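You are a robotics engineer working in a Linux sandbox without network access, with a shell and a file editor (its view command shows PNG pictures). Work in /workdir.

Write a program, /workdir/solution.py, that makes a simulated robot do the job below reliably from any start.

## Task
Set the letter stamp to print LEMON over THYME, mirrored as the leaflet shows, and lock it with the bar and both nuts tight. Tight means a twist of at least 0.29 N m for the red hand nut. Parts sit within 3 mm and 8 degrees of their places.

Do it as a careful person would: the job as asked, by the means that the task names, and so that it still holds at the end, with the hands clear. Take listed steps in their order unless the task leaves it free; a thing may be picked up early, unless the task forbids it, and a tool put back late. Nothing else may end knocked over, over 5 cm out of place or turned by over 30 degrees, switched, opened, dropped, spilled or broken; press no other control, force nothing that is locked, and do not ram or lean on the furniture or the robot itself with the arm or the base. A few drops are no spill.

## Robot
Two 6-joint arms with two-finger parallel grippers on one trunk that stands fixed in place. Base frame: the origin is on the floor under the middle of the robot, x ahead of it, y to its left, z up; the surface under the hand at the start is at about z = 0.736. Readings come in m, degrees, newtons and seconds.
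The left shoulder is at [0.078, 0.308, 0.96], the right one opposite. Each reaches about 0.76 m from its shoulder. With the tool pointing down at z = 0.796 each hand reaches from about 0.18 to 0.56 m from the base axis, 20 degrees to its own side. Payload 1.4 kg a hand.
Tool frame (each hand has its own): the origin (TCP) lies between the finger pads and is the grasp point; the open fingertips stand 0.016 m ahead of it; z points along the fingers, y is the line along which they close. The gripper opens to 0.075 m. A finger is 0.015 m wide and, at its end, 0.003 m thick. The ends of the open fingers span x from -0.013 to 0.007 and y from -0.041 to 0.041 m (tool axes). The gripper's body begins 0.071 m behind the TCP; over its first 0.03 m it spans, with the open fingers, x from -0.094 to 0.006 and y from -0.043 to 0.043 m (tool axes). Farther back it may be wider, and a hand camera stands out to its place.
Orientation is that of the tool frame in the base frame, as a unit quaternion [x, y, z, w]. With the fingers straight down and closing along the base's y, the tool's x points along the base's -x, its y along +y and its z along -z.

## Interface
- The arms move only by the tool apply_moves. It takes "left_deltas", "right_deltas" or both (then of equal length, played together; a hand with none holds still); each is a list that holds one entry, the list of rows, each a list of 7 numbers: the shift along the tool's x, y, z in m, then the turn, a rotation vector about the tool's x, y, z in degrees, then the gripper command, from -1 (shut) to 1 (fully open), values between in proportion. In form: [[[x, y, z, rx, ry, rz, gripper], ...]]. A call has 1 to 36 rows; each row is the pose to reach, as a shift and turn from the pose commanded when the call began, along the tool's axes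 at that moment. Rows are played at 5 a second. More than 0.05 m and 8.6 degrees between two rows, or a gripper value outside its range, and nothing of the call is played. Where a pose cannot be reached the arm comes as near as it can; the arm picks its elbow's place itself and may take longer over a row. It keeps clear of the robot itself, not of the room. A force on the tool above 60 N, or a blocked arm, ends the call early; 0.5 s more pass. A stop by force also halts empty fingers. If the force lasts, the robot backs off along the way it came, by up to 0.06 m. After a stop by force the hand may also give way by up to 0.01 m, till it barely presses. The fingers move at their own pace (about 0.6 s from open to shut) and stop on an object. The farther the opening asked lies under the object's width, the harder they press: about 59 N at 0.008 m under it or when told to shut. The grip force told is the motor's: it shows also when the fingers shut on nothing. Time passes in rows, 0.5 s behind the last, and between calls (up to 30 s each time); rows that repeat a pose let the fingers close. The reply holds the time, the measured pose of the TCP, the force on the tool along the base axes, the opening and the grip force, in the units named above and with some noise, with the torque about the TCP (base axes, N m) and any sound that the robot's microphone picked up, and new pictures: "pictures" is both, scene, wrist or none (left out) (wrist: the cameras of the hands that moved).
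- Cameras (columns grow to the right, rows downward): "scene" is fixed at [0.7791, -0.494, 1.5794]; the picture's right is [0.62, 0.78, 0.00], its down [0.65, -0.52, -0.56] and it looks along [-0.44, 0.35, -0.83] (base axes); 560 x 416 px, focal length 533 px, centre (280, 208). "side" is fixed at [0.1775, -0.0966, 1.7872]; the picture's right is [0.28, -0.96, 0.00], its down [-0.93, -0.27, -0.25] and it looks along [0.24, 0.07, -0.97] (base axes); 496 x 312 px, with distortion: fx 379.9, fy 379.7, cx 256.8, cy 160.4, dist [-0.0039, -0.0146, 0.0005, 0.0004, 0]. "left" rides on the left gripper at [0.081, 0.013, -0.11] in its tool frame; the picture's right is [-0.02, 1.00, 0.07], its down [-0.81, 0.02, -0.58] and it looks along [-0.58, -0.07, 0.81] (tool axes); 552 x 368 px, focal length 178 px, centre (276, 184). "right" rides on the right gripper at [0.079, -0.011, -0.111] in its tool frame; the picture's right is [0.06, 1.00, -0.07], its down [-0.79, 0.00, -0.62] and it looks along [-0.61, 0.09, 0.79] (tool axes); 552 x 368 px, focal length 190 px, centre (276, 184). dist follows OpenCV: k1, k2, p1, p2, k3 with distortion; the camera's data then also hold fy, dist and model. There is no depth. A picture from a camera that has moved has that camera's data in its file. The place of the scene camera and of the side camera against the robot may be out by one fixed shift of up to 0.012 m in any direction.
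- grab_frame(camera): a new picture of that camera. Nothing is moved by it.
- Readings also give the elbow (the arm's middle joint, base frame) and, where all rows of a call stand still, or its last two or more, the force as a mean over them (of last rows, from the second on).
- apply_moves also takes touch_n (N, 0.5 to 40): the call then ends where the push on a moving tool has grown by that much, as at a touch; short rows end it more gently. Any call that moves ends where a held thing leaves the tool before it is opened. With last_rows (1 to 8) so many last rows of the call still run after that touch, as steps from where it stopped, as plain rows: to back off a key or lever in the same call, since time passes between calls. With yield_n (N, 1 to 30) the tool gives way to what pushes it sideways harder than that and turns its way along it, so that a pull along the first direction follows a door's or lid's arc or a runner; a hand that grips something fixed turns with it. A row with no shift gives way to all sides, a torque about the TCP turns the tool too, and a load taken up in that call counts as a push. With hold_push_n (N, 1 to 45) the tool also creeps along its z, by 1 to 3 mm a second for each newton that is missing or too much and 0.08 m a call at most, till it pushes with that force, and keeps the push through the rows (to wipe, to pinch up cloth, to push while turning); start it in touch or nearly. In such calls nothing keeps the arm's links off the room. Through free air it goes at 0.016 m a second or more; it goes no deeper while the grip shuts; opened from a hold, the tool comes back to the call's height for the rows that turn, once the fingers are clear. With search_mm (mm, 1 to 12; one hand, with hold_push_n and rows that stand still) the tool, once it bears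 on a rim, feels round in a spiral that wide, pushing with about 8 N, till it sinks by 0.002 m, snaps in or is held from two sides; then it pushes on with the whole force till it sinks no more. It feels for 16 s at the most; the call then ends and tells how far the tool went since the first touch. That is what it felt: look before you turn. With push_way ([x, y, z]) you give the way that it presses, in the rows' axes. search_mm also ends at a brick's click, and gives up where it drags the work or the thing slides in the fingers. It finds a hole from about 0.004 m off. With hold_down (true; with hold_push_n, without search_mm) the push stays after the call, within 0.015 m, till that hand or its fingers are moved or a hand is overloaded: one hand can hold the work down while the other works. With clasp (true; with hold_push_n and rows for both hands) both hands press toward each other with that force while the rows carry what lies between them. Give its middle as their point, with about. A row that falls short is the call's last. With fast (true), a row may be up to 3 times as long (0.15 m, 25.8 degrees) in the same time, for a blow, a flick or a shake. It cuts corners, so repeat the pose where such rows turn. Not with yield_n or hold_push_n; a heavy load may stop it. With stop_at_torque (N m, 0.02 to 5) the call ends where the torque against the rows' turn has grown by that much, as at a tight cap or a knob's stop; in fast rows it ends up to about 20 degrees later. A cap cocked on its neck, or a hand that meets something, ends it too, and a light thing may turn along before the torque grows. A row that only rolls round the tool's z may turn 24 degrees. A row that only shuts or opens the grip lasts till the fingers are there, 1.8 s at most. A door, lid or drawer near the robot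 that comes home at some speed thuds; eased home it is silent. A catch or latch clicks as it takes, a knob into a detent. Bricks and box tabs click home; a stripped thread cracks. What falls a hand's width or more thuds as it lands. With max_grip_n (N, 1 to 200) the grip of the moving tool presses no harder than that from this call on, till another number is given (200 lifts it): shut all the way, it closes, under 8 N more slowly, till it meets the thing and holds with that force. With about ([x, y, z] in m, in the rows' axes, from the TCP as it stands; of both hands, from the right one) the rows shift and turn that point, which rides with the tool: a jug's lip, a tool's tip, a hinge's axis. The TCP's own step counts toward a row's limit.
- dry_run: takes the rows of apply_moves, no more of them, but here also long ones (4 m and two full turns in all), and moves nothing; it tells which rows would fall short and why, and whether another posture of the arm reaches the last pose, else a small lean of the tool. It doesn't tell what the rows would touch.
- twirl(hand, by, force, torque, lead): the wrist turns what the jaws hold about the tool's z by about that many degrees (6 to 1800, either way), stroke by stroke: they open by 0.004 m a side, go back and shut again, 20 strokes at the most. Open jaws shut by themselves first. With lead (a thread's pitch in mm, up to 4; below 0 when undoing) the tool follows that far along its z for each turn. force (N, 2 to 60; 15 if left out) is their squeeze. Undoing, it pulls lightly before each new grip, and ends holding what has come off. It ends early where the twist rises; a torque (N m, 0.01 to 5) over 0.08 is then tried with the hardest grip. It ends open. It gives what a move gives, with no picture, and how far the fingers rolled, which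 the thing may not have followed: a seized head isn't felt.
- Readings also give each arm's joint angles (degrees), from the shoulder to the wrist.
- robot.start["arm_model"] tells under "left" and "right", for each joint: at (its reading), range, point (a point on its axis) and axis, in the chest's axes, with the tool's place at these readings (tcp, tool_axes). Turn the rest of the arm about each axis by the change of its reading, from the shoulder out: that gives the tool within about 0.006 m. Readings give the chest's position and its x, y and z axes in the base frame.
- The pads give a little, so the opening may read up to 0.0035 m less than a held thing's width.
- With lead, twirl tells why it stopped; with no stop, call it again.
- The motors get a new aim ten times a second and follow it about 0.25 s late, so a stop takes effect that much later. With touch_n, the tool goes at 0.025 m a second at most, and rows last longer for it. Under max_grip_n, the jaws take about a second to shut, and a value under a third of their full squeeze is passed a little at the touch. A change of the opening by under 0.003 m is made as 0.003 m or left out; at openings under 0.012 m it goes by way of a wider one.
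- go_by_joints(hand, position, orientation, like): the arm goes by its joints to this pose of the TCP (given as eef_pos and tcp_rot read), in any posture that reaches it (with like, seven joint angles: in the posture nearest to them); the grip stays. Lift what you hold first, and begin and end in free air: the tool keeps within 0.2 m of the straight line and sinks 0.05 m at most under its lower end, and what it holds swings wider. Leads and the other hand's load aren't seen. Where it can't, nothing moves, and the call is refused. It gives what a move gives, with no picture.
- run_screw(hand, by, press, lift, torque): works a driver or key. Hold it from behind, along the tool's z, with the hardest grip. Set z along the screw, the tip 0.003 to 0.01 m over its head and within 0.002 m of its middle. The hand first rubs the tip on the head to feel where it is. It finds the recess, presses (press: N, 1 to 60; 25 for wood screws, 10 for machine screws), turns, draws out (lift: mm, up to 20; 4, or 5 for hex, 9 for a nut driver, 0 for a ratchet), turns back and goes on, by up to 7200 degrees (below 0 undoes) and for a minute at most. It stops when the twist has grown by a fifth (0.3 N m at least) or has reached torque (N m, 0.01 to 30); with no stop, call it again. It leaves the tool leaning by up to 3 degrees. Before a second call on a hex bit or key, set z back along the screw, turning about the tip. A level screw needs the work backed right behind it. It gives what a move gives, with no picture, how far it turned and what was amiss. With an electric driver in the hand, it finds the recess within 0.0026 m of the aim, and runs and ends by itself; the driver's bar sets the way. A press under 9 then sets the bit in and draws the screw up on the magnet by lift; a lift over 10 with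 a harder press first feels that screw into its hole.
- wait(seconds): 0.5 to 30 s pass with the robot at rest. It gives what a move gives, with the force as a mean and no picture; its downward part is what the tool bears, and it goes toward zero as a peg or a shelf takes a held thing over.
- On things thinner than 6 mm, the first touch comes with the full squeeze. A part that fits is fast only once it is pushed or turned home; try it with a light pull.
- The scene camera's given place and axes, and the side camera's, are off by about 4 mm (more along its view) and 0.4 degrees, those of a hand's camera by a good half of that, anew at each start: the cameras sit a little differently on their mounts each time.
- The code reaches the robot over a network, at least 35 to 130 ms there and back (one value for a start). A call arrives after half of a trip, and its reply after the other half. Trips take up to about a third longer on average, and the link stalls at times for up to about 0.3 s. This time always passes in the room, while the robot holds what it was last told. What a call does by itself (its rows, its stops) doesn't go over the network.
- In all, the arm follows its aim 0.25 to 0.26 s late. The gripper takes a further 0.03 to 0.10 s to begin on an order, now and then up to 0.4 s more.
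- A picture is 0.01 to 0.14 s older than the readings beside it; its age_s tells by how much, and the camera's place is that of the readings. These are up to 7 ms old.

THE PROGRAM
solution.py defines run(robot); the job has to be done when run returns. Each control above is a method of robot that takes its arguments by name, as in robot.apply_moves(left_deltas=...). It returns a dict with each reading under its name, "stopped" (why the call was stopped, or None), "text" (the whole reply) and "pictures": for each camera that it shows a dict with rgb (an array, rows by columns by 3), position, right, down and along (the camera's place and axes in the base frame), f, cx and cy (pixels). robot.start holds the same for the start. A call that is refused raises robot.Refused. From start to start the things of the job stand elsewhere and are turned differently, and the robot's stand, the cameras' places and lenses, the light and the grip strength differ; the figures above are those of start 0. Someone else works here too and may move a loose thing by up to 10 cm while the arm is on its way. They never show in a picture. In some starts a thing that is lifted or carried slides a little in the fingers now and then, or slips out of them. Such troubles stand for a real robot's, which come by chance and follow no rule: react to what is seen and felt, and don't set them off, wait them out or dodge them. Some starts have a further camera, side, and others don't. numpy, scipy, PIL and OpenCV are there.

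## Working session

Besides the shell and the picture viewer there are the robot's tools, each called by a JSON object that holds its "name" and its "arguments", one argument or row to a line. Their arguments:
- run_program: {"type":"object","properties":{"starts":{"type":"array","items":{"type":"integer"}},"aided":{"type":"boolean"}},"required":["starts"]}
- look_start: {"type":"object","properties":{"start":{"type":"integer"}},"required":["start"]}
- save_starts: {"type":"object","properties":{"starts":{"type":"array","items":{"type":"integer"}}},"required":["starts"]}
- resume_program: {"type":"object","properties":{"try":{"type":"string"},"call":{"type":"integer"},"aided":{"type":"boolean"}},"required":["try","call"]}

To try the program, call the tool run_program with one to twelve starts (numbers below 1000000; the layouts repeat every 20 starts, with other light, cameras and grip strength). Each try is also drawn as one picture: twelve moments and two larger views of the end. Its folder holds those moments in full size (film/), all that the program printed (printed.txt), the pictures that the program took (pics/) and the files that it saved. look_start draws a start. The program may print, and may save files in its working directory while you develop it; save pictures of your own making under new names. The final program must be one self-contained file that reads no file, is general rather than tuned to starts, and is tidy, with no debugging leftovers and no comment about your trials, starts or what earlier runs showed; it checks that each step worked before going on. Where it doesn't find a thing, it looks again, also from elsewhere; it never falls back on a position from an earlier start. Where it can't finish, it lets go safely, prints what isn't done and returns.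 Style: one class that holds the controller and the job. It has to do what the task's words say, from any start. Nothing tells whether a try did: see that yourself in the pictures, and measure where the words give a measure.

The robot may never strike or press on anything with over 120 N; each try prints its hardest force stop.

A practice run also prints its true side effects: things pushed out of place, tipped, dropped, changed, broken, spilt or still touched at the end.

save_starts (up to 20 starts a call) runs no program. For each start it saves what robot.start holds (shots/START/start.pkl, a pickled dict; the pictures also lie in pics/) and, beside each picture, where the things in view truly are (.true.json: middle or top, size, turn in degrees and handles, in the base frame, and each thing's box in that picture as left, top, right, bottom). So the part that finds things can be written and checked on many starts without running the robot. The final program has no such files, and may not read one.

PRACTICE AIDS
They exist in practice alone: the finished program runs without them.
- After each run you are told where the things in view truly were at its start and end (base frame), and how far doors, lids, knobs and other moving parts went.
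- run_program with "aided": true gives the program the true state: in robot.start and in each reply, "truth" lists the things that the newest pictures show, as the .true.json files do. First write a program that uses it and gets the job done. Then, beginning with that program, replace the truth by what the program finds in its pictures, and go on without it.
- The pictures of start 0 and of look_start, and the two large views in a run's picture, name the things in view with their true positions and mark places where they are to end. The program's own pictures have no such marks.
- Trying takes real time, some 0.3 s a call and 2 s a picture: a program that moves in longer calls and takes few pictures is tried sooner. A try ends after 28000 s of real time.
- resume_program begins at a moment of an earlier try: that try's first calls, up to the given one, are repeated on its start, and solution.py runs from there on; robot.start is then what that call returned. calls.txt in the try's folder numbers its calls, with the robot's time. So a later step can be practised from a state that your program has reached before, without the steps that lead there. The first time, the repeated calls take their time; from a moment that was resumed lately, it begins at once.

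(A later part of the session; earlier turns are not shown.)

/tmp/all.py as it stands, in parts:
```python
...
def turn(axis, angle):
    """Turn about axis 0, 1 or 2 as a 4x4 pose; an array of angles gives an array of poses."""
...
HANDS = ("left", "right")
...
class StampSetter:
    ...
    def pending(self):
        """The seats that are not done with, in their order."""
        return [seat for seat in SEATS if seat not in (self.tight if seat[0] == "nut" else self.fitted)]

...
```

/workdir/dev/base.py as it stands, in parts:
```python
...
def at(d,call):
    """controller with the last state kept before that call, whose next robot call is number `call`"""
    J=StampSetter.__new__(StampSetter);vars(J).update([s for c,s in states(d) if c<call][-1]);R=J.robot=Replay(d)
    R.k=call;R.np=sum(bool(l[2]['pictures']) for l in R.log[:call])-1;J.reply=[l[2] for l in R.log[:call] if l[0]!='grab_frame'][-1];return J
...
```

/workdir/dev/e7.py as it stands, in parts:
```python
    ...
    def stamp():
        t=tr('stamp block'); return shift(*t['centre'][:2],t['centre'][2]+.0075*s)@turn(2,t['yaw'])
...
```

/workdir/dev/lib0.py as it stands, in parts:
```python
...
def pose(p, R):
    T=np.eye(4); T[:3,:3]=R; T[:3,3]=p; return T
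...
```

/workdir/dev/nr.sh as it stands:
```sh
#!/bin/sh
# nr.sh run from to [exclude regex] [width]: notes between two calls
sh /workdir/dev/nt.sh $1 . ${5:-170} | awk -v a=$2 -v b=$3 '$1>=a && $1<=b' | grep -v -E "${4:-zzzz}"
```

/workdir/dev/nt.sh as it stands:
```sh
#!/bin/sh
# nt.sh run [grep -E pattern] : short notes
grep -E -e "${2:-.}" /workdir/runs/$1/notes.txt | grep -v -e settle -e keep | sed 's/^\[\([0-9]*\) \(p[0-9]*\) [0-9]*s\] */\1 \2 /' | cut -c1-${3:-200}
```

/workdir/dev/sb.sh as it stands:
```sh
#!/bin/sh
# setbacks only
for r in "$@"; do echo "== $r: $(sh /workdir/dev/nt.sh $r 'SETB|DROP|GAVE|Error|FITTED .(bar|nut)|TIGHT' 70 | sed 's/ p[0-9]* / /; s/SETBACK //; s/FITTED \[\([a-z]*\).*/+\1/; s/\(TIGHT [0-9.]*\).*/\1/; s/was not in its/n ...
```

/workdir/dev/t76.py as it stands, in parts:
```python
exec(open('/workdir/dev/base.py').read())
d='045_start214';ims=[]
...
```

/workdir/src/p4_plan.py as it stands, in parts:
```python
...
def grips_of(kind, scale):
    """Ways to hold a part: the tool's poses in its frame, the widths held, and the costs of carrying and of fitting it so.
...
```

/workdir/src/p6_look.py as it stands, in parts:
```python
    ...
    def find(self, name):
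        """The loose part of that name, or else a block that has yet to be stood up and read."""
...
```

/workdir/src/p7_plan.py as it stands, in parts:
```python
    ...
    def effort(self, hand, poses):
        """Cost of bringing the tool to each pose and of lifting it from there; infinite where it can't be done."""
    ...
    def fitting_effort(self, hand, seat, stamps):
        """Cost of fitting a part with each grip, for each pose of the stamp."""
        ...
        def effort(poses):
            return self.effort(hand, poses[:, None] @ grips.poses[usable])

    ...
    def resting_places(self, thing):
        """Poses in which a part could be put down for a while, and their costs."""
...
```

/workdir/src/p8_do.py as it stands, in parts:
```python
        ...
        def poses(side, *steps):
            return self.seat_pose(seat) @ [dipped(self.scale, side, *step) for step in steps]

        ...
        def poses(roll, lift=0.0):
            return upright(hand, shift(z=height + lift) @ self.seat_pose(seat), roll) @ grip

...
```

{"name": "run_program", "arguments": {
  "starts": [214,301,302,303,307,311,313,316,317,318,314,306],
  "aided": true
}}

```text
start 214: the program ran to its end; ended at 2312 s after 1302 calls; force stops 0; side effects: none; picture: runs/046_start214/film.png
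truly, at the start (base frame, m): letter stamp block middle [0.549, -0.13, 0.759], turned -162.0 degrees; letter l block middle [0.657, 0.258, 0.742], turned 43.0 degrees; letter e block middle [0.397, -0.046, 0.751], turned -103.0 degrees; letter m block middle [0.332, -0.021, 0.751], turned 55.0 degrees; letter o block middle [0.503, 0.027, 0.751], turned -62.0 degrees; letter n block middle [0.361, -0.255, 0.751], turned 147.0 degrees; letter t block middle [0.444, 0.191, 0.751], turned 85.0 degrees; letter h block middle [0.37, 0.148, 0.751], turned 18.0 degrees; letter y block middle [0.428, 0.001, 0.751], turned 90.0 degrees; letter m block middle [0.381, -0.349, 0.751], turned 99.0 degrees; letter e block middle [0.447, -0.268, 0.751], turned 86.0 degrees; brass lock bar middle [0.428, -0.163, 0.739], turned -77.0 degrees; red hand nut middle [0.433, 0.054, 0.742], turned 138.0 degrees; red hand nut middle [0.377, -0.172, 0.742], turned -95.0 degrees; short type mat middle [0.558, -0.346, 0.738], turned -87.0 degrees
truly, at the end (base frame, m): letter stamp block middle [0.43, -0.067, 0.759], turned -84.0 degrees; letter l block middle [0.41, -0.037, 0.774], turned 96.0 degrees; letter e block middle [0.448, -0.096, 0.774], turned 96.0 degrees; letter m block middle [0.447, -0.081, 0.774], turned 96.0 degrees; letter o block middle [0.415, -0.084, 0.774], turned -84.0 degrees; letter n block middle [0.417, -0.099, 0.774], turned -84.0 degrees; letter t block middle [0.442, -0.034, 0.774], turned 95.0 degrees; letter h block middle [0.444, -0.05, 0.774], turned 96.0 degrees; letter y block middle [0.445, -0.065, 0.774], turned 96.0 degrees; letter m block middle [0.413, -0.068, 0.774], turned 96.0 degrees; letter e block middle [0.412, -0.053, 0.774], turned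 96.0 degrees; brass lock bar middle [0.429, -0.067, 0.77], turned -84.0 degrees; red hand nut middle [0.423, 0.001, 0.779], turned -75.0 degrees; red hand nut middle [0.437, -0.135, 0.779], turned -77.0 degrees; short type mat middle [0.558, -0.346, 0.738], turned -87.0 degrees; letter a block middle [0.52, 0.131, 0.755], turned -75.0 degrees

start 301: the program ran to its end; ended at 1796 s after 1102 calls; force stops 0; side effects: none; picture: runs/046_start301/film.png
truly, at the start (base frame, m): letter stamp block middle [0.513, -0.127, 0.756], turned -83.0 degrees; letter l block middle [0.358, 0.071, 0.748], turned -57.0 degrees; letter e block middle [0.573, -0.059, 0.748], turned 173.0 degrees; letter m block middle [0.655, -0.065, 0.748], turned -19.0 degrees; letter o block middle [0.446, 0.213, 0.752], turned 115.0 degrees; letter n block middle [0.646, -0.178, 0.748], turned -73.0 degrees; letter t block middle [0.655, 0.145, 0.748], turned 25.0 degrees; letter h block middle [0.606, -0.218, 0.748], turned 144.0 degrees; letter y block middle [0.436, -0.382, 0.748], turned 170.0 degrees; letter m block middle [0.374, 0.145, 0.748], turned -4.0 degrees; letter e block middle [0.571, -0.48, 0.748], turned 22.0 degrees; brass lock bar middle [0.391, -0.112, 0.736], turned -71.0 degrees; red hand nut middle [0.389, 0.011, 0.739], turned -8.0 degrees; red hand nut middle [0.382, -0.229, 0.739], turned 73.0 degrees; letter a block middle [0.495, 0.109, 0.752], turned -85.0 degrees; long type mat middle [0.524, 0.14, 0.734], turned -79.0 degrees
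truly, at the end (base frame, m): letter stamp block middle [0.422, -0.02, 0.756], turned -86.0 degrees; letter l block middle [0.404, 0.011, 0.772], turned 94.0 degrees; letter e block middle [0.404, -0.005, 0.772], turned 94.0 degrees; letter m block middle [0.406, -0.021, 0.772], turned 94.0 degrees; letter o block middle [0.406, -0.037, 0.772], turned -86.0 degrees; letter n block middle [0.408, -0.052, 0.772], turned 94.0 degrees; letter t block middle [0.437, 0.014, 0.772], turned 94.0 degrees; letter h block middle [0.437, -0.002, 0.772], turned -86.0 degrees; letter y block middle [0.439, -0.018, 0.772], turned 94.0 degrees; letter m block middle [0.439, -0.035, 0.772], turned 94.0 degrees; letter e block middle [0.441, -0.051, 0.772], turned 94.0 degrees; brass lock bar middle [0.422, -0.02, 0.767], turned 94.0 degrees; red hand nut middle [0.417, 0.05, 0.778], turned -97.0 degrees; red hand nut middle [0.427, -0.09, 0.778], turned -142.0 degrees; letter a block middle [0.48, 0.157, 0.752], turned -108.0 degrees; long type mat middle [0.52, 0.174, 0.734], turned -103.0 degrees

start 302: the program ran to its end; ended at 1692 s after 974 calls; force stops 0; side effects: none; picture: runs/046_start302/film.png
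truly, at the start (base frame, m): letter stamp block middle [0.585, 0.149, 0.764], turned -6.0 degrees; letter l block middle [0.513, 0.426, 0.76], turned -175.0 degrees; letter e block middle [0.356, 0.027, 0.756], turned -157.0 degrees; letter m block middle [0.431, 0.156, 0.756], turned -175.0 degrees; letter o block middle [0.676, 0.04, 0.756], turned 33.0 degrees; letter n block middle [0.424, 0.32, 0.756], turned 90.0 degrees; letter t block middle [0.431, -0.17, 0.756], turned -169.0 degrees; letter h block middle [0.473, 0.504, 0.756], turned 138.0 degrees; letter y block middle [0.628, 0.431, 0.76], turned 80.0 degrees; letter m block middle [0.59, -0.004, 0.756], turned -26.0 degrees; letter e block middle [0.391, 0.123, 0.756], turned 8.0 degrees; brass lock bar middle [0.436, 0.014, 0.744], turned -92.0 degrees; red hand nut middle [0.446, 0.199, 0.746], turned 159.0 degrees; red hand nut middle [0.508, -0.299, 0.746], turned -107.0 degrees; short type mat middle [0.553, -0.137, 0.742], turned -92.0 degrees; letter a block middle [0.531, 0.314, 0.76], turned -97.0 degrees
truly, at the end (base frame, m): letter stamp block middle [0.445, 0.047, 0.764], turned 60.0 degrees; letter l block middle [0.444, 0.01, 0.78], turned -120.0 degrees; letter e block middle [0.447, 0.084, 0.78], turned -120.0 degrees; letter m block middle [0.461, 0.038, 0.78], turned -120.0 degrees; letter o block middle [0.469, 0.053, 0.78], turned 60.0 degrees; letter n block middle [0.477, 0.067, 0.78], turned 60.0 degrees; letter t block middle [0.414, 0.027, 0.78], turned -120.0 degrees; letter h block middle [0.422, 0.042, 0.78], turned -120.0 degrees; letter y block middle [0.431, 0.056, 0.78], turned -120.0 degrees; letter m block middle [0.439, 0.07, 0.78], turned -120.0 degrees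; letter e block middle [0.452, 0.024, 0.78], turned -121.0 degrees; brass lock bar middle [0.446, 0.047, 0.776], turned -120.0 degrees; red hand nut middle [0.409, -0.015, 0.786], turned 46.0 degrees; red hand nut middle [0.482, 0.109, 0.786], turned 16.0 degrees; letter a block middle [0.531, 0.314, 0.76], turned -97.0 degrees; long type mat middle [0.567, 0.338, 0.742], turned -92.0 degrees

start 303: the program ran to its end; ended at 1851 s after 1161 calls; force stops 0; side effects: none; picture: runs/046_start303/film.png
truly, at the start (base frame, m): letter stamp block middle [0.527, -0.191, 0.756], turned -171.0 degrees; letter l block middle [0.352, 0.088, 0.748], turned 137.0 degrees; letter e block middle [0.413, -0.288, 0.748], turned -35.0 degrees; letter m block middle [0.358, -0.432, 0.748], turned 26.0 degrees; letter o block middle [0.415, 0.087, 0.75], turned 91.0 degrees; letter n block middle [0.509, -0.02, 0.748], turned 70.0 degrees; letter t block middle [0.364, 0.178, 0.748], turned -14.0 degrees; letter h block middle [0.654, -0.128, 0.748], turned 113.0 degrees; letter y block middle [0.421, -0.078, 0.748], turned 179.0 degrees; letter m block middle [0.699, -0.344, 0.748], turned 153.0 degrees; letter e block middle [0.526, -0.062, 0.748], turned 39.0 degrees; brass lock bar middle [0.369, -0.078, 0.736], turned -85.0 degrees; red hand nut middle [0.696, 0.133, 0.738], turned 168.0 degrees; red hand nut middle [0.316, -0.054, 0.738], turned 106.0 degrees; letter a block middle [0.468, 0.101, 0.752], turned -91.0 degrees; long type mat middle [0.501, 0.129, 0.734], turned -86.0 degrees
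truly, at the end (base frame, m): letter stamp block middle [0.385, -0.11, 0.756], turned -94.0 degrees; letter l block middle [0.37, -0.076, 0.772], turned 86.0 degrees; letter e block middle [0.399, -0.144, 0.772], turned 86.0 degrees; letter m block middle [0.4, -0.127, 0.772], turned 86.0 degrees; letter o block middle [0.367, -0.125, 0.772], turned 86.0 degrees; letter n block middle [0.367, -0.141, 0.772], turned 86.0 degrees; letter t block middle [0.404, -0.078, 0.772], turned 86.0 degrees; letter h block middle [0.403, -0.095, 0.772], turned 86.0 degrees; letter y block middle [0.401, -0.111, 0.772], turned 86.0 degrees; letter m block middle [0.368, -0.109, 0.772], turned 86.0 degrees; letter e block middle [0.369, -0.093, 0.772], turned 86.0 degrees; brass lock bar middle [0.385, -0.11, 0.767], turned -93.0 degrees; red hand nut middle [0.381, -0.181, 0.778], turned -127.0 degrees; red hand nut middle [0.39, -0.039, 0.778], turned 43.0 degrees; short type mat middle [0.536, -0.345, 0.734], turned -86.0 degrees; letter a block middle [0.468, 0.101, 0.752], turned -91.0 degrees

start 307: the program ran to its end; ended at 1697 s after 1019 calls; force stops 0; side effects: none; picture: runs/046_start307/film.png
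truly, at the start (base frame, m): letter stamp block middle [0.522, -0.1, 0.755], turned -95.0 degrees; letter l block middle [0.562, 0.038, 0.747], turned 25.0 degrees; letter e block middle [0.415, -0.222, 0.751], turned 135.0 degrees; letter m block middle [0.416, -0.091, 0.747], turned -145.0 degrees; letter o block middle [0.402, 0.144, 0.747], turned -105.0 degrees; letter n block middle [0.425, 0.072, 0.747], turned 95.0 degrees; letter t block middle [0.593, 0.004, 0.747], turned -5.0 degrees; letter h block middle [0.424, -0.054, 0.747], turned 62.0 degrees; letter y block middle [0.32, -0.196, 0.747], turned -11.0 degrees; letter m block middle [0.349, 0.14, 0.747], turned -87.0 degrees; letter e block middle [0.514, -0.327, 0.751], turned -125.0 degrees; brass lock bar middle [0.373, -0.005, 0.734], turned -88.0 degrees; red hand nut middle [0.365, 0.312, 0.737], turned -125.0 degrees; red hand nut middle [0.577, -0.212, 0.737], turned -30.0 degrees; letter a block middle [0.503, 0.161, 0.751], turned -98.0 degrees; short type mat middle [0.415, -0.293, 0.732], turned -58.0 degrees
truly, at the end (base frame, m): letter stamp block middle [0.467, -0.033, 0.755], turned -75.0 degrees; letter l block middle [0.442, -0.005, 0.771], turned 105.0 degrees; letter e block middle [0.447, -0.021, 0.771], turned 105.0 degrees; letter m block middle [0.451, -0.037, 0.771], turned 106.0 degrees; letter o block middle [0.455, -0.053, 0.771], turned -75.0 degrees; letter n block middle [0.459, -0.069, 0.771], turned 105.0 degrees; letter t block middle [0.475, 0.004, 0.771], turned 105.0 degrees; letter h block middle [0.479, -0.012, 0.771], turned 106.0 degrees; letter y block middle [0.483, -0.028, 0.771], turned 105.0 degrees; letter m block middle [0.487, -0.045,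 0.771], turned 104.0 degrees; letter e block middle [0.492, -0.06, 0.771], turned 105.0 degrees; brass lock bar middle [0.467, -0.033, 0.766], turned 105.0 degrees; red hand nut middle [0.486, -0.102, 0.776], turned -127.0 degrees; red hand nut middle [0.448, 0.036, 0.776], turned 51.0 degrees; short type mat middle [0.415, -0.293, 0.732], turned -58.0 degrees; letter a block middle [0.503, 0.161, 0.751], turned -98.0 degrees

start 311: the program ran to its end; ended at 1689 s after 994 calls; force stops 0; side effects: none; picture: runs/046_start311/film.png
truly, at the start (base frame, m): letter stamp block middle [0.462, -0.186, 0.767], turned 139.0 degrees; letter l block middle [0.343, -0.402, 0.759], turned -63.0 degrees; letter e block middle [0.474, -0.553, 0.759], turned 70.0 degrees; letter m block middle [0.618, -0.069, 0.759], turned 156.0 degrees; letter o block middle [0.555, 0.161, 0.763], turned -127.0 degrees; letter n block middle [0.316, 0.176, 0.759], turned 18.0 degrees; letter t block middle [0.525, 0.011, 0.763], turned -120.0 degrees; letter h block middle [0.334, -0.229, 0.759], turned -170.0 degrees; letter y block middle [0.577, -0.114, 0.759], turned 26.0 degrees; letter m block middle [0.702, -0.313, 0.759], turned 93.0 degrees; letter e block middle [0.631, 0.183, 0.759], turned 168.0 degrees; brass lock bar middle [0.323, -0.117, 0.747], turned -87.0 degrees; red hand nut middle [0.366, 0.038, 0.749], turned -56.0 degrees; red hand nut middle [0.585, -0.271, 0.749], turned -151.0 degrees; short type mat middle [0.477, -0.375, 0.745], turned -93.0 degrees; letter a block middle [0.466, 0.076, 0.763], turned -99.0 degrees
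truly, at the end (base frame, m): letter stamp block middle [0.393, -0.107, 0.767], turned 102.0 degrees; letter l block middle [0.415, -0.134, 0.782], turned -78.0 degrees; letter e block middle [0.371, -0.08, 0.782], turned -79.0 degrees; letter m block middle [0.408, -0.104, 0.782], turned -78.0 degrees; letter o block middle [0.406, -0.089, 0.782], turned -78.0 degrees; letter n block middle [0.402, -0.073, 0.782], turned -78.0 degrees; letter t block middle [0.383, -0.141, 0.782], turned -78.0 degrees; letter h block middle [0.38, -0.126, 0.782], turned 102.0 degrees; letter y block middle [0.377, -0.111, 0.782], turned -78.0 degrees; letter m block middle [0.374, -0.096, 0.782], turned -78.0 degrees; letter e block middle [0.412, -0.119, 0.782], turned -78.0 degrees; brass lock bar middle [0.393, -0.107, 0.777], turned 101.0 degrees; red hand nut middle [0.407, -0.174, 0.787], turned -118.0 degrees; red hand nut middle [0.379, -0.04, 0.787], turned 151.0 degrees; short type mat middle [0.477, -0.375, 0.745], turned -93.0 degrees; letter a block middle [0.466, 0.076, 0.763], turned -99.0 degrees

start 313: the program ran to its end; ended at 1790 s after 1006 calls; force stops 0; side effects: none; picture: runs/046_start313/film.png
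truly, at the start (base frame, m): letter stamp block middle [0.522, 0.056, 0.762], turned 85.0 degrees; letter l block middle [0.665, 0.403, 0.754], turned 26.0 degrees; letter e block middle [0.404, -0.15, 0.754], turned 21.0 degrees; letter m block middle [0.605, -0.007, 0.754], turned -166.0 degrees; letter o block middle [0.355, 0.064, 0.754], turned -43.0 degrees; letter n block middle [0.433, 0.053, 0.754], turned 86.0 degrees; letter t block middle [0.404, -0.089, 0.754], turned 132.0 degrees; letter h block middle [0.661, 0.303, 0.754], turned 113.0 degrees; letter y block middle [0.668, -0.115, 0.754], turned 149.0 degrees; letter m block middle [0.359, -0.059, 0.754], turned -82.0 degrees; letter e block middle [0.366, 0.344, 0.754], turned -39.0 degrees; brass lock bar middle [0.408, 0.105, 0.741], turned -87.0 degrees; red hand nut middle [0.638, 0.136, 0.743], turned -77.0 degrees; red hand nut middle [0.338, 0.019, 0.743], turned 20.0 degrees; letter a block middle [0.501, 0.275, 0.758], turned -93.0 degrees; short type mat middle [0.556, -0.173, 0.738], turned -88.0 degrees
truly, at the end (base frame, m): letter stamp block middle [0.446, 0.051, 0.762], turned 56.0 degrees; letter l block middle [0.451, 0.09, 0.779], turned 56.0 degrees; letter e block middle [0.441, 0.075, 0.779], turned 56.0 degrees; letter m block middle [0.431, 0.061, 0.779], turned 56.0 degrees; letter o block middle [0.422, 0.047, 0.779], turned 56.0 degrees; letter n block middle [0.412, 0.032, 0.779], turned 56.0 degrees; letter t block middle [0.481, 0.07, 0.779], turned 56.0 degrees; letter h block middle [0.471, 0.055, 0.779], turned -124.0 degrees; letter y block middle [0.461, 0.041, 0.779], turned 56.0 degrees; letter m block middle [0.451, 0.026, 0.779], turned 56.0 degrees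; letter e block middle [0.442, 0.012, 0.779], turned 56.0 degrees; brass lock bar middle [0.446, 0.051, 0.774], turned 56.0 degrees; red hand nut middle [0.404, -0.012, 0.786], turned 27.0 degrees; red hand nut middle [0.489, 0.115, 0.786], turned -159.0 degrees; letter a block middle [0.501, 0.275, 0.758], turned -93.0 degrees; long type mat middle [0.535, 0.302, 0.738], turned -88.0 degrees

start 316: the program ran to its end; ended at 1761 s after 1024 calls; force stops 0; side effects: none; picture: runs/046_start316/film.png
truly, at the start (base frame, m): letter stamp block middle [0.461, -0.078, 0.756], turned -1.0 degrees; letter l block middle [0.588, -0.143, 0.748], turned 48.0 degrees; letter e block middle [0.307, -0.372, 0.748], turned 129.0 degrees; letter m block middle [0.596, 0.014, 0.748], turned -140.0 degrees; letter o block middle [0.495, 0.229, 0.752], turned -30.0 degrees; letter n block middle [0.595, 0.086, 0.748], turned -94.0 degrees; letter t block middle [0.307, -0.09, 0.748], turned -149.0 degrees; letter h block middle [0.421, -0.192, 0.748], turned 56.0 degrees; letter y block middle [0.267, -0.288, 0.748], turned -139.0 degrees; letter m block middle [0.653, 0.203, 0.748], turned 13.0 degrees; letter e block middle [0.515, -0.151, 0.748], turned -145.0 degrees; brass lock bar middle [0.337, -0.134, 0.736], turned -88.0 degrees; red hand nut middle [0.364, 0.003, 0.739], turned -83.0 degrees; red hand nut middle [0.412, -0.52, 0.739], turned 171.0 degrees; letter a block middle [0.44, 0.137, 0.752], turned -93.0 degrees; long type mat middle [0.474, 0.164, 0.734], turned -88.0 degrees
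truly, at the end (base frame, m): letter stamp block middle [0.426, -0.071, 0.756], turned -77.0 degrees; letter l block middle [0.45, -0.098, 0.772], turned -77.0 degrees; letter e block middle [0.402, -0.043, 0.772], turned -76.0 degrees; letter m block middle [0.442, -0.067, 0.772], turned -77.0 degrees; letter o block middle [0.438, -0.051, 0.772], turned -77.0 degrees; letter n block middle [0.435, -0.036, 0.772], turned -77.0 degrees; letter t block middle [0.417, -0.105, 0.772], turned -77.0 degrees; letter h block middle [0.414, -0.09, 0.772], turned -77.0 degrees; letter y block middle [0.41, -0.074, 0.772], turned -77.0 degrees; letter m block middle [0.406, -0.059, 0.772], turned -77.0 degrees; letter e block middle [0.446, -0.082, 0.772], turned -77.0 degrees; brass lock bar middle [0.426, -0.071, 0.767], turned 103.0 degrees; red hand nut middle [0.442, -0.139, 0.777], turned -112.0 degrees; red hand nut middle [0.41, -0.003, 0.777], turned -152.0 degrees; short type mat middle [0.461, -0.358, 0.734], turned -93.0 degrees; letter a block middle [0.44, 0.137, 0.752], turned -93.0 degrees

start 317: the program ran to its end; ended at 1648 s after 1072 calls; force stops 0; side effects: none; picture: runs/046_start317/film.png
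truly, at the start (base frame, m): letter stamp block middle [0.647, -0.188, 0.775], turned -64.0 degrees; letter l block middle [0.528, -0.13, 0.767], turned -138.0 degrees; letter e block middle [0.435, -0.451, 0.767], turned 17.0 degrees; letter m block middle [0.455, -0.14, 0.767], turned -65.0 degrees; letter o block middle [0.554, -0.165, 0.767], turned -152.0 degrees; letter n block middle [0.524, -0.279, 0.767], turned 160.0 degrees; letter t block middle [0.472, 0.04, 0.767], turned -39.0 degrees; letter h block middle [0.57, 0.057, 0.771], turned 44.0 degrees; letter y block middle [0.556, -0.33, 0.767], turned -69.0 degrees; letter m block middle [0.476, -0.101, 0.767], turned -131.0 degrees; letter e block middle [0.49, -0.03, 0.767], turned -145.0 degrees; brass lock bar middle [0.503, -0.248, 0.754], turned -91.0 degrees; red hand nut middle [0.744, -0.217, 0.756], turned 73.0 degrees; red hand nut middle [0.47, -0.397, 0.756], turned -107.0 degrees; letter a block middle [0.598, 0.027, 0.771], turned -91.0 degrees; short type mat middle [0.627, -0.439, 0.752], turned -92.0 degrees
truly, at the end (base frame, m): letter stamp block middle [0.47, -0.005, 0.775], turned -91.0 degrees; letter l block middle [0.453, 0.029, 0.791], turned 89.0 degrees; letter e block middle [0.487, -0.039, 0.791], turned 89.0 degrees; letter m block middle [0.486, -0.023, 0.791], turned 89.0 degrees; letter o block middle [0.451, -0.021, 0.791], turned -91.0 degrees; letter n block middle [0.451, -0.039, 0.791], turned -91.0 degrees; letter t block middle [0.488, 0.029, 0.791], turned 89.0 degrees; letter h block middle [0.487, 0.012, 0.791], turned 89.0 degrees; letter y block middle [0.488, -0.005, 0.791], turned 89.0 degrees; letter m block middle [0.452, -0.005, 0.791],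 turned 89.0 degrees; letter e block middle [0.452, 0.012, 0.791], turned 88.0 degrees; brass lock bar middle [0.47, -0.005, 0.787], turned 89.0 degrees; red hand nut middle [0.654, -0.159, 0.756], turned 105.0 degrees; red hand nut middle [0.47, -0.397, 0.756], turned -107.0 degrees; short type mat middle [0.627, -0.439, 0.752], turned -92.0 degrees
Not done, as there were too many setbacks: nut, nut

start 318: the program ran to its end; ended at 1715 s after 1040 calls; force stops 0; side effects: none; picture: runs/046_start318/film.png
truly, at the start (base frame, m): letter stamp block middle [0.496, -0.051, 0.756], turned -79.0 degrees; letter l block middle [0.488, 0.337, 0.748], turned 114.0 degrees; letter e block middle [0.393, -0.044, 0.748], turned -168.0 degrees; letter m block middle [0.317, 0.118, 0.748], turned -37.0 degrees; letter o block middle [0.337, -0.044, 0.748], turned -84.0 degrees; letter n block middle [0.594, -0.228, 0.748], turned -139.0 degrees; letter t block middle [0.393, -0.095, 0.748], turned 94.0 degrees; letter h block middle [0.469, -0.179, 0.748], turned -17.0 degrees; letter y block middle [0.641, -0.282, 0.748], turned -165.0 degrees; letter m block middle [0.593, 0.122, 0.748], turned -173.0 degrees; letter e block middle [0.386, 0.01, 0.748], turned -93.0 degrees; brass lock bar middle [0.341, -0.161, 0.736], turned -84.0 degrees; red hand nut middle [0.586, -0.056, 0.739], turned 63.0 degrees; red hand nut middle [0.317, -0.327, 0.739], turned 83.0 degrees; letter a block middle [0.439, 0.147, 0.752], turned -91.0 degrees; long type mat middle [0.472, 0.175, 0.735], turned -85.0 degrees
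truly, at the end (base frame, m): letter stamp block middle [0.427, -0.074, 0.756], turned -92.0 degrees; letter l block middle [0.412, -0.043, 0.771], turned 88.0 degrees; letter e block middle [0.442, -0.106, 0.771], turned 88.0 degrees; letter m block middle [0.411, -0.074, 0.771], turned 88.0 degrees; letter o block middle [0.41, -0.089, 0.771], turned 88.0 degrees; letter n block middle [0.41, -0.105, 0.771], turned -92.0 degrees; letter t block middle [0.444, -0.044, 0.771], turned 88.0 degrees; letter h block middle [0.444, -0.06, 0.771], turned 88.0 degrees; letter y block middle [0.443, -0.075, 0.771], turned 88.0 degrees; letter m block middle [0.443, -0.091, 0.771], turned 88.0 degrees; letter e block middle [0.412, -0.059, 0.771], turned 88.0 degrees; brass lock bar middle [0.427, -0.074, 0.766], turned 88.0 degrees; red hand nut middle [0.43, -0.007, 0.776], turned -142.0 degrees; red hand nut middle [0.425, -0.142, 0.776], turned -150.0 degrees; short type mat middle [0.51, -0.298, 0.735], turned -85.0 degrees; letter a block middle [0.439, 0.147, 0.752], turned -91.0 degrees

start 314: the program ran to its end; ended at 1875 s after 1088 calls; force stops 0; side effects: none; picture: runs/046_start314/film.png
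truly, at the start (base frame, m): letter stamp block middle [0.549, -0.13, 0.759], turned -162.0 degrees; letter l block middle [0.657, 0.257, 0.742], turned 44.0 degrees; letter e block middle [0.397, -0.046, 0.751], turned -103.0 degrees; letter m block middle [0.332, -0.021, 0.751], turned 55.0 degrees; letter o block middle [0.503, 0.027, 0.751], turned -62.0 degrees; letter n block middle [0.361, -0.255, 0.751], turned 147.0 degrees; letter t block middle [0.444, 0.191, 0.751], turned 85.0 degrees; letter h block middle [0.37, 0.148, 0.751], turned 18.0 degrees; letter y block middle [0.428, 0.001, 0.751], turned 90.0 degrees; letter m block middle [0.381, -0.349, 0.751], turned 99.0 degrees; letter e block middle [0.447, -0.268, 0.751], turned 86.0 degrees; brass lock bar middle [0.428, -0.163, 0.739], turned -77.0 degrees; red hand nut middle [0.433, 0.054, 0.742], turned 138.0 degrees; red hand nut middle [0.377, -0.172, 0.742], turned -95.0 degrees; short type mat middle [0.558, -0.346, 0.738], turned -87.0 degrees; letter a block middle [0.535, 0.146, 0.755], turned -92.0 degrees
truly, at the end (base frame, m): letter stamp block middle [0.411, -0.073, 0.759], turned 106.0 degrees; letter l block middle [0.435, -0.099, 0.774], turned -74.0 degrees; letter e block middle [0.386, -0.048, 0.774], turned -74.0 degrees; letter m block middle [0.426, -0.069, 0.774], turned -74.0 degrees; letter o block middle [0.422, -0.054, 0.774], turned 106.0 degrees; letter n block middle [0.417, -0.039, 0.774], turned 106.0 degrees; letter t block middle [0.404, -0.108, 0.774], turned -74.0 degrees; letter h block middle [0.4, -0.093, 0.774], turned -74.0 degrees; letter y block middle [0.395, -0.077, 0.774], turned -74.0 degrees; letter m block middle [0.391, -0.063, 0.774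], turned -74.0 degrees; letter e block middle [0.431, -0.084, 0.774], turned -74.0 degrees; brass lock bar middle [0.41, -0.073, 0.77], turned -74.0 degrees; red hand nut middle [0.392, -0.008, 0.779], turned -25.0 degrees; red hand nut middle [0.429, -0.139, 0.779], turned -141.0 degrees; short type mat middle [0.558, -0.346, 0.738], turned -87.0 degrees; letter a block middle [0.535, 0.146, 0.755], turned -92.0 degrees

start 306: the program ran to its end; ended at 1982 s after 1119 calls; force stops 0; side effects: none; picture: runs/046_start306/film.png
truly, at the start (base frame, m): letter stamp block middle [0.546, -0.028, 0.764], turned -172.0 degrees; letter l block middle [0.702, -0.281, 0.756], turned 93.0 degrees; letter e block middle [0.461, 0.337, 0.756], turned 179.0 degrees; letter m block middle [0.489, -0.119, 0.756], turned 120.0 degrees; letter o block middle [0.625, 0.183, 0.756], turned 4.0 degrees; letter n block middle [0.507, -0.477, 0.756], turned -146.0 degrees; letter t block middle [0.672, 0.09, 0.756], turned -4.0 degrees; letter h block middle [0.353, 0.039, 0.756], turned 23.0 degrees; letter y block middle [0.432, -0.195, 0.756], turned -65.0 degrees; letter m block middle [0.353, 0.106, 0.756], turned -10.0 degrees; letter e block middle [0.691, 0.229, 0.756], turned 29.0 degrees; brass lock bar middle [0.404, -0.059, 0.743], turned -89.0 degrees; red hand nut middle [0.385, -0.216, 0.745], turned -38.0 degrees; red hand nut middle [0.381, -0.336, 0.745], turned 74.0 degrees; letter a block middle [0.489, 0.142, 0.76], turned -90.0 degrees; long type mat middle [0.522, 0.17, 0.741], turned -85.0 degrees
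truly, at the end (base frame, m): letter stamp block middle [0.383, -0.072, 0.764], turned 97.0 degrees; letter l block middle [0.405, -0.104, 0.781], turned -83.0 degrees; letter e block middle [0.403, -0.087, 0.781], turned -83.0 degrees; letter m block middle [0.401, -0.07, 0.781], turned -84.0 degrees; letter o block middle [0.399, -0.052, 0.781], turned -83.0 degrees; letter n block middle [0.397, -0.036, 0.781], turned -83.0 degrees; letter t block middle [0.37, -0.108, 0.781], turned -83.0 degrees; letter h block middle [0.367, -0.091, 0.781], turned 97.0 degrees; letter y block middle [0.366, -0.074, 0.781], turned -83.0 degrees; letter m block middle [0.364, -0.057, 0.781], turned -83.0 degrees; letter e block middle [0.361, -0.04, 0.781], turned -83.0 degrees; brass lock bar middle [0.383, -0.072, 0.776], turned 97.0 degrees; red hand nut middle [0.392, -0.147, 0.787], turned -49.0 degrees; red hand nut middle [0.374, 0.002, 0.787], turned 85.0 degrees; letter a block middle [0.489, 0.142, 0.76], turned -90.0 degrees; short type mat middle [0.566, -0.303, 0.741], turned -85.0 degrees
```

```bash
cd /workdir; sh dev/sb.sh $(ls runs | grep ^046) | cut -c1-1100
```

```text
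== 046_start214: 93 a part not in place;100 a part not in place;108 a part not in place;313 the hand was hindered;909 +bar;956 +nut;1081 TIGHT 0.49;1105 the hand was hindered;1170 +nut;1295 TIGHT 0.43;
== 046_start301: 538 a part not in place;580 the load slipped out;580 DROPPED stamp;778 +bar;818 +nut;936 TIGHT 0.48;978 +nut;1095 TIGHT 0.44;
== 046_start302: 619 +bar;657 +nut;777 TIGHT 0.51;863 +nut;968 TIGHT 0.47;
== 046_start303: 672 +bar;841 +nut;951 TIGHT 0.48;973 the grip missed;1045 +nut;1154 TIGHT 0.42;
== 046_start306: 484 the stamp not in place;497 the place was not free;532 the stamp not in place;756 +bar;794 +nut;928 TIGHT 0.43;968 +nut;1114 TIGHT 0.49;
== 046_start307: 604 +bar;671 +nut;802 TIGHT 0.48;879 +nut;1013 TIGHT 0.47;
== 046_start311: 660 +bar;699 +nut;818 TIGHT 0.46;871 +nut;987 TIGHT 0.45;
== 046_start313: 100 a part not in place;638 +bar;704 +nut;818 TIGHT 0.5;883 +nut;1000 TIGHT 0.43;
== 046_start314: 108 the grip missed;128 the grip missed;689 +bar;723 a part not in place;785 +nut;909 TIGHT 0.44;961 +nut;1081 TIGHT 0.52;
== 046_start316: 668 +bar;671 a part not in place;711 +nut;842 TIGHT 0.46;883 +nut;1018 TIGHT 0.49;
== 046_start317: 177 the load slipped out;177 DROPPED stamp;194 the stamp not in place;484 the grip missed;687 +bar;1070 GAVE UP there were too many setbacks;
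== 046_start318: 655 +bar;722 +nut;854 TIGHT 0.48;899 +nut;1033 TIGHT 0.42;
```

```bash
cd /workdir; sh dev/nr.sh 046_start317 780 1075 "settle|berth|touch" 170 | head -70
```

```text
784 p212 confirm nut [0.86 0.88] 0.97 0.97 1 [-0.19 1.3 0.61 -0.01 -0.01 0.02]
786 p212 grip 25 25.98 56 [0.85 0 0.03]
788 p213 load 0.74 [1.7 0.17 0 -0 0 0.01] 0.85 0.71
790 p214 load 0.7 [2 -0.06 0.01 0 0.01 0] 0.85 0.7
799 p215 confirm nut [0.69 0.84] 0.93 0.99 1 [0.44 2.7 0.22 -0.01 -0 0.02]
799 p215 plan nut right cost 29.24 take 0.45 grip 30 slack 0 tilt 38.81 [0.65 -0.16]
801 p216 confirm nut [0.83 0.83] 0.92 0.99 1 [0.35 -0.94 -0.07 -0.01 0 0.01]
803 p217 confirm nut [0.83 0.85] 0.94 0.97 1 [0.23 -1.7 -0.54 -0.01 0.01 -0.04]
808 p218 confirm nut [0.83 0.86] 0.96 0.98 1 [-0.26 1.9 0.87 -0.01 -0.02 0.05]
810 p218 grip 25 25.98 56.6 [0.4 0 0.44]
812 p219 load 0.69 [2.3 0.17 0.01 -0 0 0.01] 0.89 0.75
814 p220 load 0.7 [2.4 0.03 0.02 -0 0.01 0] 0.9 0.74
823 p221 confirm nut [0.84 0.84] 0.93 0.99 1 [0.01 0.14 0.01 -0.01 0.01 -0.04]
823 p221 plan nut right cost 37.24 take 0.45 grip 30 slack 0 tilt 38.79 [0.65 -0.16]
825 p222 confirm nut [0.84 0.85] 0.94 0.99 1 [-0.43 1.6 0.15 -0.01 -0.01 0.06]
827 p223 confirm nut [0.82 0.86] 0.95 0.97 1 [-0.48 -2.7 -0.83 -0.01 0.03 -0.07]
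832 p224 confirm nut [0.87 0.87] 0.97 0.96 1 [0.22 1.4 0.61 -0.01 -0.01 0.02]
836 p224 grip 25 25.98 55.7 [0.15 0 0.48]
838 p225 load 0.74 [0.79 0.05 -0 -0 0.01 0.01] 0.9 0.73
840 p226 load 0.77 [1.1 0.08 -0.01 -0 0.01 0] 0.89 0.8
849 p227 confirm nut [0.52 0.84] 0.93 0.98 1 [-0.81 8.1 0.7 -0.01 -0 0.02]
849 p227 plan nut right cost 45.24 take 0.44 grip 30 slack 0 tilt 38.65 [0.65 -0.16]
851 p228 confirm nut [0.83 0.83] 0.93 1 1 [0.26 -0.73 -0.06 -0.01 0.01 -0.12]
853 p229 confirm nut [0.82 0.84] 0.93 0.96 1 [0.43 -2.1 -0.65 -0.01 0.01 -0.04]
858 p230 confirm nut [0.84 0.87] 0.97 0.95 1 [-0.23 1.7 0.79 -0.01 -0.03 0.05]
860 p230 grip 25 25.98 55.7 [0.71 0 0.04]
862 p231 load 0.71 [2.1 0.14 0.01 -0 0 0.01] 0.9 0.72
864 p232 load 0.76 [2.4 -0.06 0.02 0 0.01 -0] 0.92 0.88
873 p233 confirm nut [0.54 0.84] 0.93 0.98 1 [0.19 3.6 0.27 -0.01 0.01 -0.04]
873 p233 plan nut right cost 53.23 take 0.44 grip 30 slack 0 tilt 38.45 [0.65 -0.16]
875 p234 confirm nut [0.84 0.83] 0.93 1 1 [-0.34 0.03 -0.01 -0.01 0 -0.03]
877 p235 confirm nut [0.85 0.85] 0.95 0.98 1 [0.4 -1.4 -0.44 -0.01 0.02 -0.06]
882 p236 confirm nut [0.83 0.87] 0.97 0.98 1 [-1.9 0.94 0.49 -0.01 0 -0.01]
884 p236 grip 25 25.98 56.4 [-0.52 0 -0.28]
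886 p237 load 0.74 [1.9 0.15 0 -0 0 0.01] 0.88 0.72
888 p238 load 0.68 [1.9 0.08 -0 -0 0 0] 0.84 0.74
897 p239 confirm nut [0.79 0.84] 0.93 0.98 1 [-1.4 1.5 0.14 -0.01 -0 0.04]
897 p239 plan nut right cost 61.24 take 0.45 grip 30 slack 0 tilt 38.88 [0.65 -0.16]
899 p240 confirm nut [0.83 0.83] 0.93 0.99 1 [-0.68 -0.39 -0.03 -0.01 -0 0.01]
901 p241 confirm nut [0.83 0.85] 0.95 0.97 1 [1.2 -1.7 -0.57 -0.01 0.01 -0.02]
906 p242 confirm nut [0.85 0.86] 0.96 0.96 1 [1.1 1.7 0.74 -0.01 0.02 -0.03]
908 p242 grip 25 25.98 56.2 [1 0 0.01]
910 p243 load 0.63 [2.1 0.06 0.01 -0 0 0] 0.86 0.7
912 p244 load 0.64 [2.2 0.05 0.01 -0 0 0] 0.86 0.7
921 p245 confirm nut [0.78 0.84] 0.93 0.99 1 [-0.49 2.4 0.2 -0.01 0 -0.05]
921 p245 plan nut right cost 69.24 take 0.45 grip 30 slack 0 tilt 38.97 [0.65 -0.16]
923 p246 confirm nut [0.83 0.82] 0.92 0.99 1 [-0.07 -1.1 -0.08 -0.01 0 -0.03]
925 p247 confirm nut [0.83 0.84] 0.93 0.96 1 [-0.56 -1.6 -0.47 -0.01 0.03 -0.08]
930 p248 confirm nut [0.84 0.87] 0.97 0.96 1 [-0.19 1.4 0.62 -0.01 -0.01 0.01]
932 p248 grip 25.3 25.98 55.6 [0.23 0 -0.15]
934 p249 load 0.75 [0.39 0.19 -0.01 -0 0.01 0.01] 0.89 0.78
936 p250 load 0.77 [0.41 0.02 -0.01 -0 0.01 0.01] 0.85 0.76
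945 p251 confirm nut [0.78 0.84] 0.93 0.97 1 [-0.72 1.9 0.21 -0.01 -0 0.03]
946 p251 plan nut right cost 77.23 take 0.44 grip 30 slack 0 tilt 38.46 [0.65 -0.16]
948 p252 confirm nut [0.84 0.84] 0.94 0.99 1 [-0.08 0.3 0.03 -0.01 0.01 -0.05]
950 p253 confirm nut [0.83 0.85] 0.94 0.93 1 [-0.04 -2.4 -0.76 -0.01 0 -0.01]
955 p254 confirm nut [0.82 0.87] 0.97 0.97 1 [-0.3 2.2 1 -0.01 -0.05 0.1]
957 p254 grip 25 25.98 55.7 [1.2 0 -0.33]
959 p255 load 0.7 [2.9 0.06 0.02 -0 0 0] 0.87 0.7
961 p256 load 0.71 [3 0.07 0.02 -0 0.01 0] 0.89 0.7
970 p257 confirm nut [0.8 0.83] 0.93 0.99 1 [-0.72 1.7 0.14 -0.01 -0 0.03]
970 p257 plan nut right cost 85.24 take 0.45 grip 30 slack 0 tilt 38.94 [0.65 -0.16]
972 p258 confirm nut [0.83 0.83] 0.92 0.99 1 [0.08 -0.49 -0.05 -0.01 -0 0.02]
974 p259 confirm nut [0.82 0.84] 0.94 0.97 1 [0.55 -1.9 -0.6 -0.01 0.01 -0.01]
979 p260 confirm nut [0.84 0.87] 0.96 0.99 1 [0.82 2 0.86 -0.01 -0.04 0.08]
981 p260 grip 25 25.98 55.8 [1.2 0 -0.04]
983 p261 load 0.63 [2 0.18 0 -0 0 0.01] 0.87 0.71
985 p262 load 0.68 [2.2 0 0.02 0 0.01 0] 0.91 0.77
994 p263 confirm nut [0.82 0.82] 0.91 0.98 1 [-0.05 0.99 0.08 -0.01 0.01 -0.11]
994 p263 plan nut right cost 93.24 take 0.45 grip 30 slack 0 tilt 38.87 [0.65 -0.16]
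```

```bash
cd /workdir; sh dev/nt.sh 046_start317 'rake|plan nut|berth' 200 | tail -22 | head -8; cat > dev/t77.py <<'E'
exec(open('/workdir/dev/base.py').read())
J=at('046_start317',800)
for t in J.things:
    if t.trust: print(t.name,t.trust,t.pose[:3,3],t.checked)
th=J.find('nut');seat=J.pending()[0]
spots,c=J.resting_places(th)
u,i=np.unique(spots[:,:2,3].round(3),axis=0,return_index=True)
g=grips_of('nut',J.scale)
print(g.fitting,g.carrying)
for k in i:
    print(spots[k,:2,3],round(c[k],1),[round(float((J.effort(h,spots[k]@turn(2,np.arange(0,360,15))[:,None]@g.poses)+g.fitting).min()),1) for h in HANDS], round(float(J.effort('right',spots[k]@turn(2,np.arange(0,360,15))@g.poses[30]).min()),1))
print([J.fitting_effort(h,seat,J.stamp.pose[None]).min() for h in HANDS])
E
python3 dev/t77.py; sed -n '/^def grips_of/,/^def braces/p' src/p4_plan.py
```

```text
140 p55 berth 17.55 work [12.9] [0.53 -0.21] 80 from [0.65 -0.18] 116.71 right 321 [N]
164 p61 berth 15.75 work [13.9] [0.53 -0.21] 80 from [0.65 -0.18] 116.71 right 321 []
178 p64 berth 7.86 work [11.9] [0.53 -0.21] 80.13 from [0.53 -0.21] 80.13 None 0 []
205 p71 berth 11.04 work [15] [0.56 -0.21] 85.94 from [0.56 -0.21] 85.94 None 0 [Y]
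613 p170 berth 13.74 work [13.2] [0.5 -0.19] 90 from [0.54 -0.22] 74.54 right 136 []
632 p174 berth 9.18 work [13.2] [0.5 -0.19] 89.82 from [0.5 -0.19] 89.82 None 0 []
688 p188 berth 12.04 work [3.9] [0.47 0] 90 from [0.5 -0.2] 89.53 right 7 []
709 p193 rake nut right 0.87 55 -100 0.54 [-0.07 -0.01 0]
stamp 1.0 [ 0.47 -0.    0.75] False
nut 1.0 [ 0.66 -0.16  0.75] True
A 1.0 [0.6  0.03 0.75] True
nut 0.724533200969071 [ 0.47 -0.4   0.75] False
R 1.0 [0.67 0.09 0.75] True
bar 0.1024812189450709 [ 0.89 -0.31  0.75] False
[inf inf inf inf inf inf inf inf inf inf inf inf inf inf inf  0. inf inf inf inf inf inf inf inf inf inf inf inf inf inf inf inf inf inf inf inf inf inf inf] [0.   1.78 7.11 0.   1.78 7.11 0.   1.78 7.11 0.   1.78 7.11 0.   1.78 7.11 0.   1.78 7.11 0.   1.78 7.11 0.   1.78 7.11 0.   1.78 7.11 0.   1.78 7.11 0.   1.78 7.11 0.   1.78 7.11 0.   1.78 7.11]
[ 0.43 -0.46] 1.5 [inf, 0.0] 0.4
[ 0.43 -0.44] 1.4 [inf, 0.0] 0.4
[ 0.43 -0.34] 0.8 [inf, 0.0] 0.4
[ 0.43 -0.32] 0.7 [inf, 0.0] 0.4
[ 0.43 -0.22] 0.9 [inf, 0.0] 0.4
[ 0.43 -0.2 ] 0.9 [inf, 0.0] 0.4
[ 0.45 -0.46] 1.3 [inf, 0.0] 0.4
[ 0.45 -0.28] 0.1 [inf, 0.0] 0.4
[ 0.45 -0.22] 0.0 [inf, 0.0] 0.4
[ 0.45 -0.14] 0.1 [inf, 0.0] 0.4
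[ 0.47 -0.16] 0.0 [inf, 0.0] 0.4
[ 0.51 -0.44] 1.3 [inf, 0.0] 0.4
[ 0.51 -0.34] 0.3 [inf, 0.0] 0.4
[0.51 0.12] 3.6 [0.0, inf] 0.4
[ 0.53 -0.46] 1.7 [inf, 0.0] 0.4
[ 0.53 -0.4 ] 1.1 [inf, 0.0] 0.4
[ 0.53 -0.34] 0.6 [inf, 0.0] 0.4
[ 0.53 -0.28] 0.1 [inf, 0.0] 0.4
[ 0.53 -0.22] 0.0 [inf, 0.0] 0.4
[ 0.53 -0.16] 0.0 [inf, 0.0] 0.4
[0.53 0.12] 1.4 [0.0, inf] 0.5
[ 0.55 -0.14] 0.0 [inf, 0.0] 0.4
[ 0.55 -0.08] 0.8 [inf, 0.7] 0.4
[ 0.57 -0.28] 0.1 [inf, 0.0] 0.4
[ 0.57 -0.22] 0.0 [inf, 0.1] 0.4
[ 0.57 -0.16] 0.0 [inf, 0.3] 0.4
[ 0.57 -0.1 ] 0.0 [inf, inf] 0.4
[ 0.59 -0.46] 1.3 [inf, inf] 0.4
[ 0.59 -0.38] 0.7 [inf, 0.7] 0.4
[0.59 0.1 ] 0.1 [inf, inf] inf
[ 0.61 -0.4 ] 0.5 [inf, inf] 0.4
[ 0.61 -0.08] 0.3 [inf, inf] 0.4
[ 0.61 -0.02] 0.3 [inf, inf] 0.4
[0.61 0.08] 0.6 [inf, inf] inf
[ 0.65 -0.46] 1.3 [inf, inf] 0.4
[ 0.65 -0.4 ] 0.5 [inf, inf] 0.4
[ 0.65 -0.38] 0.7 [inf, inf] 0.4
[ 0.65 -0.28] 0.1 [inf, inf] 0.4
[ 0.65 -0.22] 0.0 [inf, inf] 0.4
[ 0.65 -0.16] 0.0 [inf, inf] 0.4
[ 0.65 -0.1 ] 0.0 [inf, inf] 0.4
[0.65 0.12] 10.6 [inf, inf] inf
[ 0.67 -0.08] 0.1 [inf, inf] 1.8
[ 0.67 -0.  ] 0.0 [inf, inf] inf
[0.67 0.04] 0.2 [inf, inf] inf
[ 0.69 -0.28] 0.1 [inf, inf] 0.5
[ 0.69 -0.22] 0.0 [inf, inf] 0.6
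[ 0.69 -0.16] 0.0 [inf, inf] 1.1
[ 0.69 -0.1 ] 0.0 [inf, inf] inf
[ 0.69 -0.  ] 0.6 [inf, inf] inf
[0.69 0.04] 0.9 [inf, inf] inf
[ 0.71 -0.08] 0.0 [inf, inf] inf
[np.float64(0.45095414518008026), np.float64(inf)]
def grips_of(kind, scale):
    """Ways to hold a part: the tool's poses in its frame, the widths held, and the costs of carrying and of fitting it so.

    A lean above zero tips the hand toward its camera. A block is held off-centre, so that the fingers miss its neighbour.
    """
    leans, back = [-50, -40, -30, -20, -10, 0, 7, 14, 21, 30, 38, 44, 49], 0
    if kind == "block":
        x, yaw, lean = grid([0], range(0, 360, 90), range(-130, 131, 10))
        z, width, cost = STEM - 6, np.where(yaw % 180, *STEM_SIZE), np.where((yaw % 180 == 0) & (lean < -80), np.inf, 0)
        usable = [(yaw == 0) & (abs(lean - 20) <= 10), (yaw == 180) & (abs(lean) <= 20)]
        fitting = np.select(usable, [((lean - 15) / 15)**2, (lean / 20)**2], np.inf)
        back = np.select(usable, [10 - 0.18 * lean, -3.5 - 0.1 * lean]) * MM
    elif kind == "nut":
        x, yaw, lean, back = grid([0], [90], leans, [0, 0.004, 0.008])
        z, width, cost = 9.5, SIZE["nut"][0] + 0 * x, (back / 0.003)**2
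        fitting = np.where((lean == 0) & (back == 0), 0, np.inf)
    elif kind == "bar":
        x, yaw, lean = grid([-62, -30, 0, 30, 62], [0], leans)
        z, width, cost = 7.5, SIZE["bar"][1] + 0 * x, abs(x) / 50
        fitting = np.where((x == 62) & (abs(lean - BAR_PITCH) < 8), ((lean - BAR_PITCH) / 5)**2, np.inf)
    elif kind == "stamp":
        x, yaw, lean = grid([-STUD_X, STUD_X], [yaw for yaw in range(0, 360, 15) if abs(yaw % 180 - 90) <= 45], leans)
        z, width = PLATE + 9, 5 + 0 * x
        fitting = cost = ((yaw % 180 - 90) / 25)**2
    else:
        x, yaw, lean = grid([0], [0, 180], leans)
        z, width = PLATE + 9, SIZE["bar"][1] + 2 * STEM_SIZE[1] + 0 * x
        fitting = cost = (lean / 40)**2
    poses = shift(x * scale * MM, 0, z * scale * MM) @ turn(2, yaw) @ shift(-back) @ turn(1, -lean) @ DOWN @ shift(z=-PAD)
    return SimpleNamespace(poses=poses, widths=width * scale * MM, carrying=cost, fitting=fitting)


@lru_cache(maxsize=None)
def braces(scale):
```

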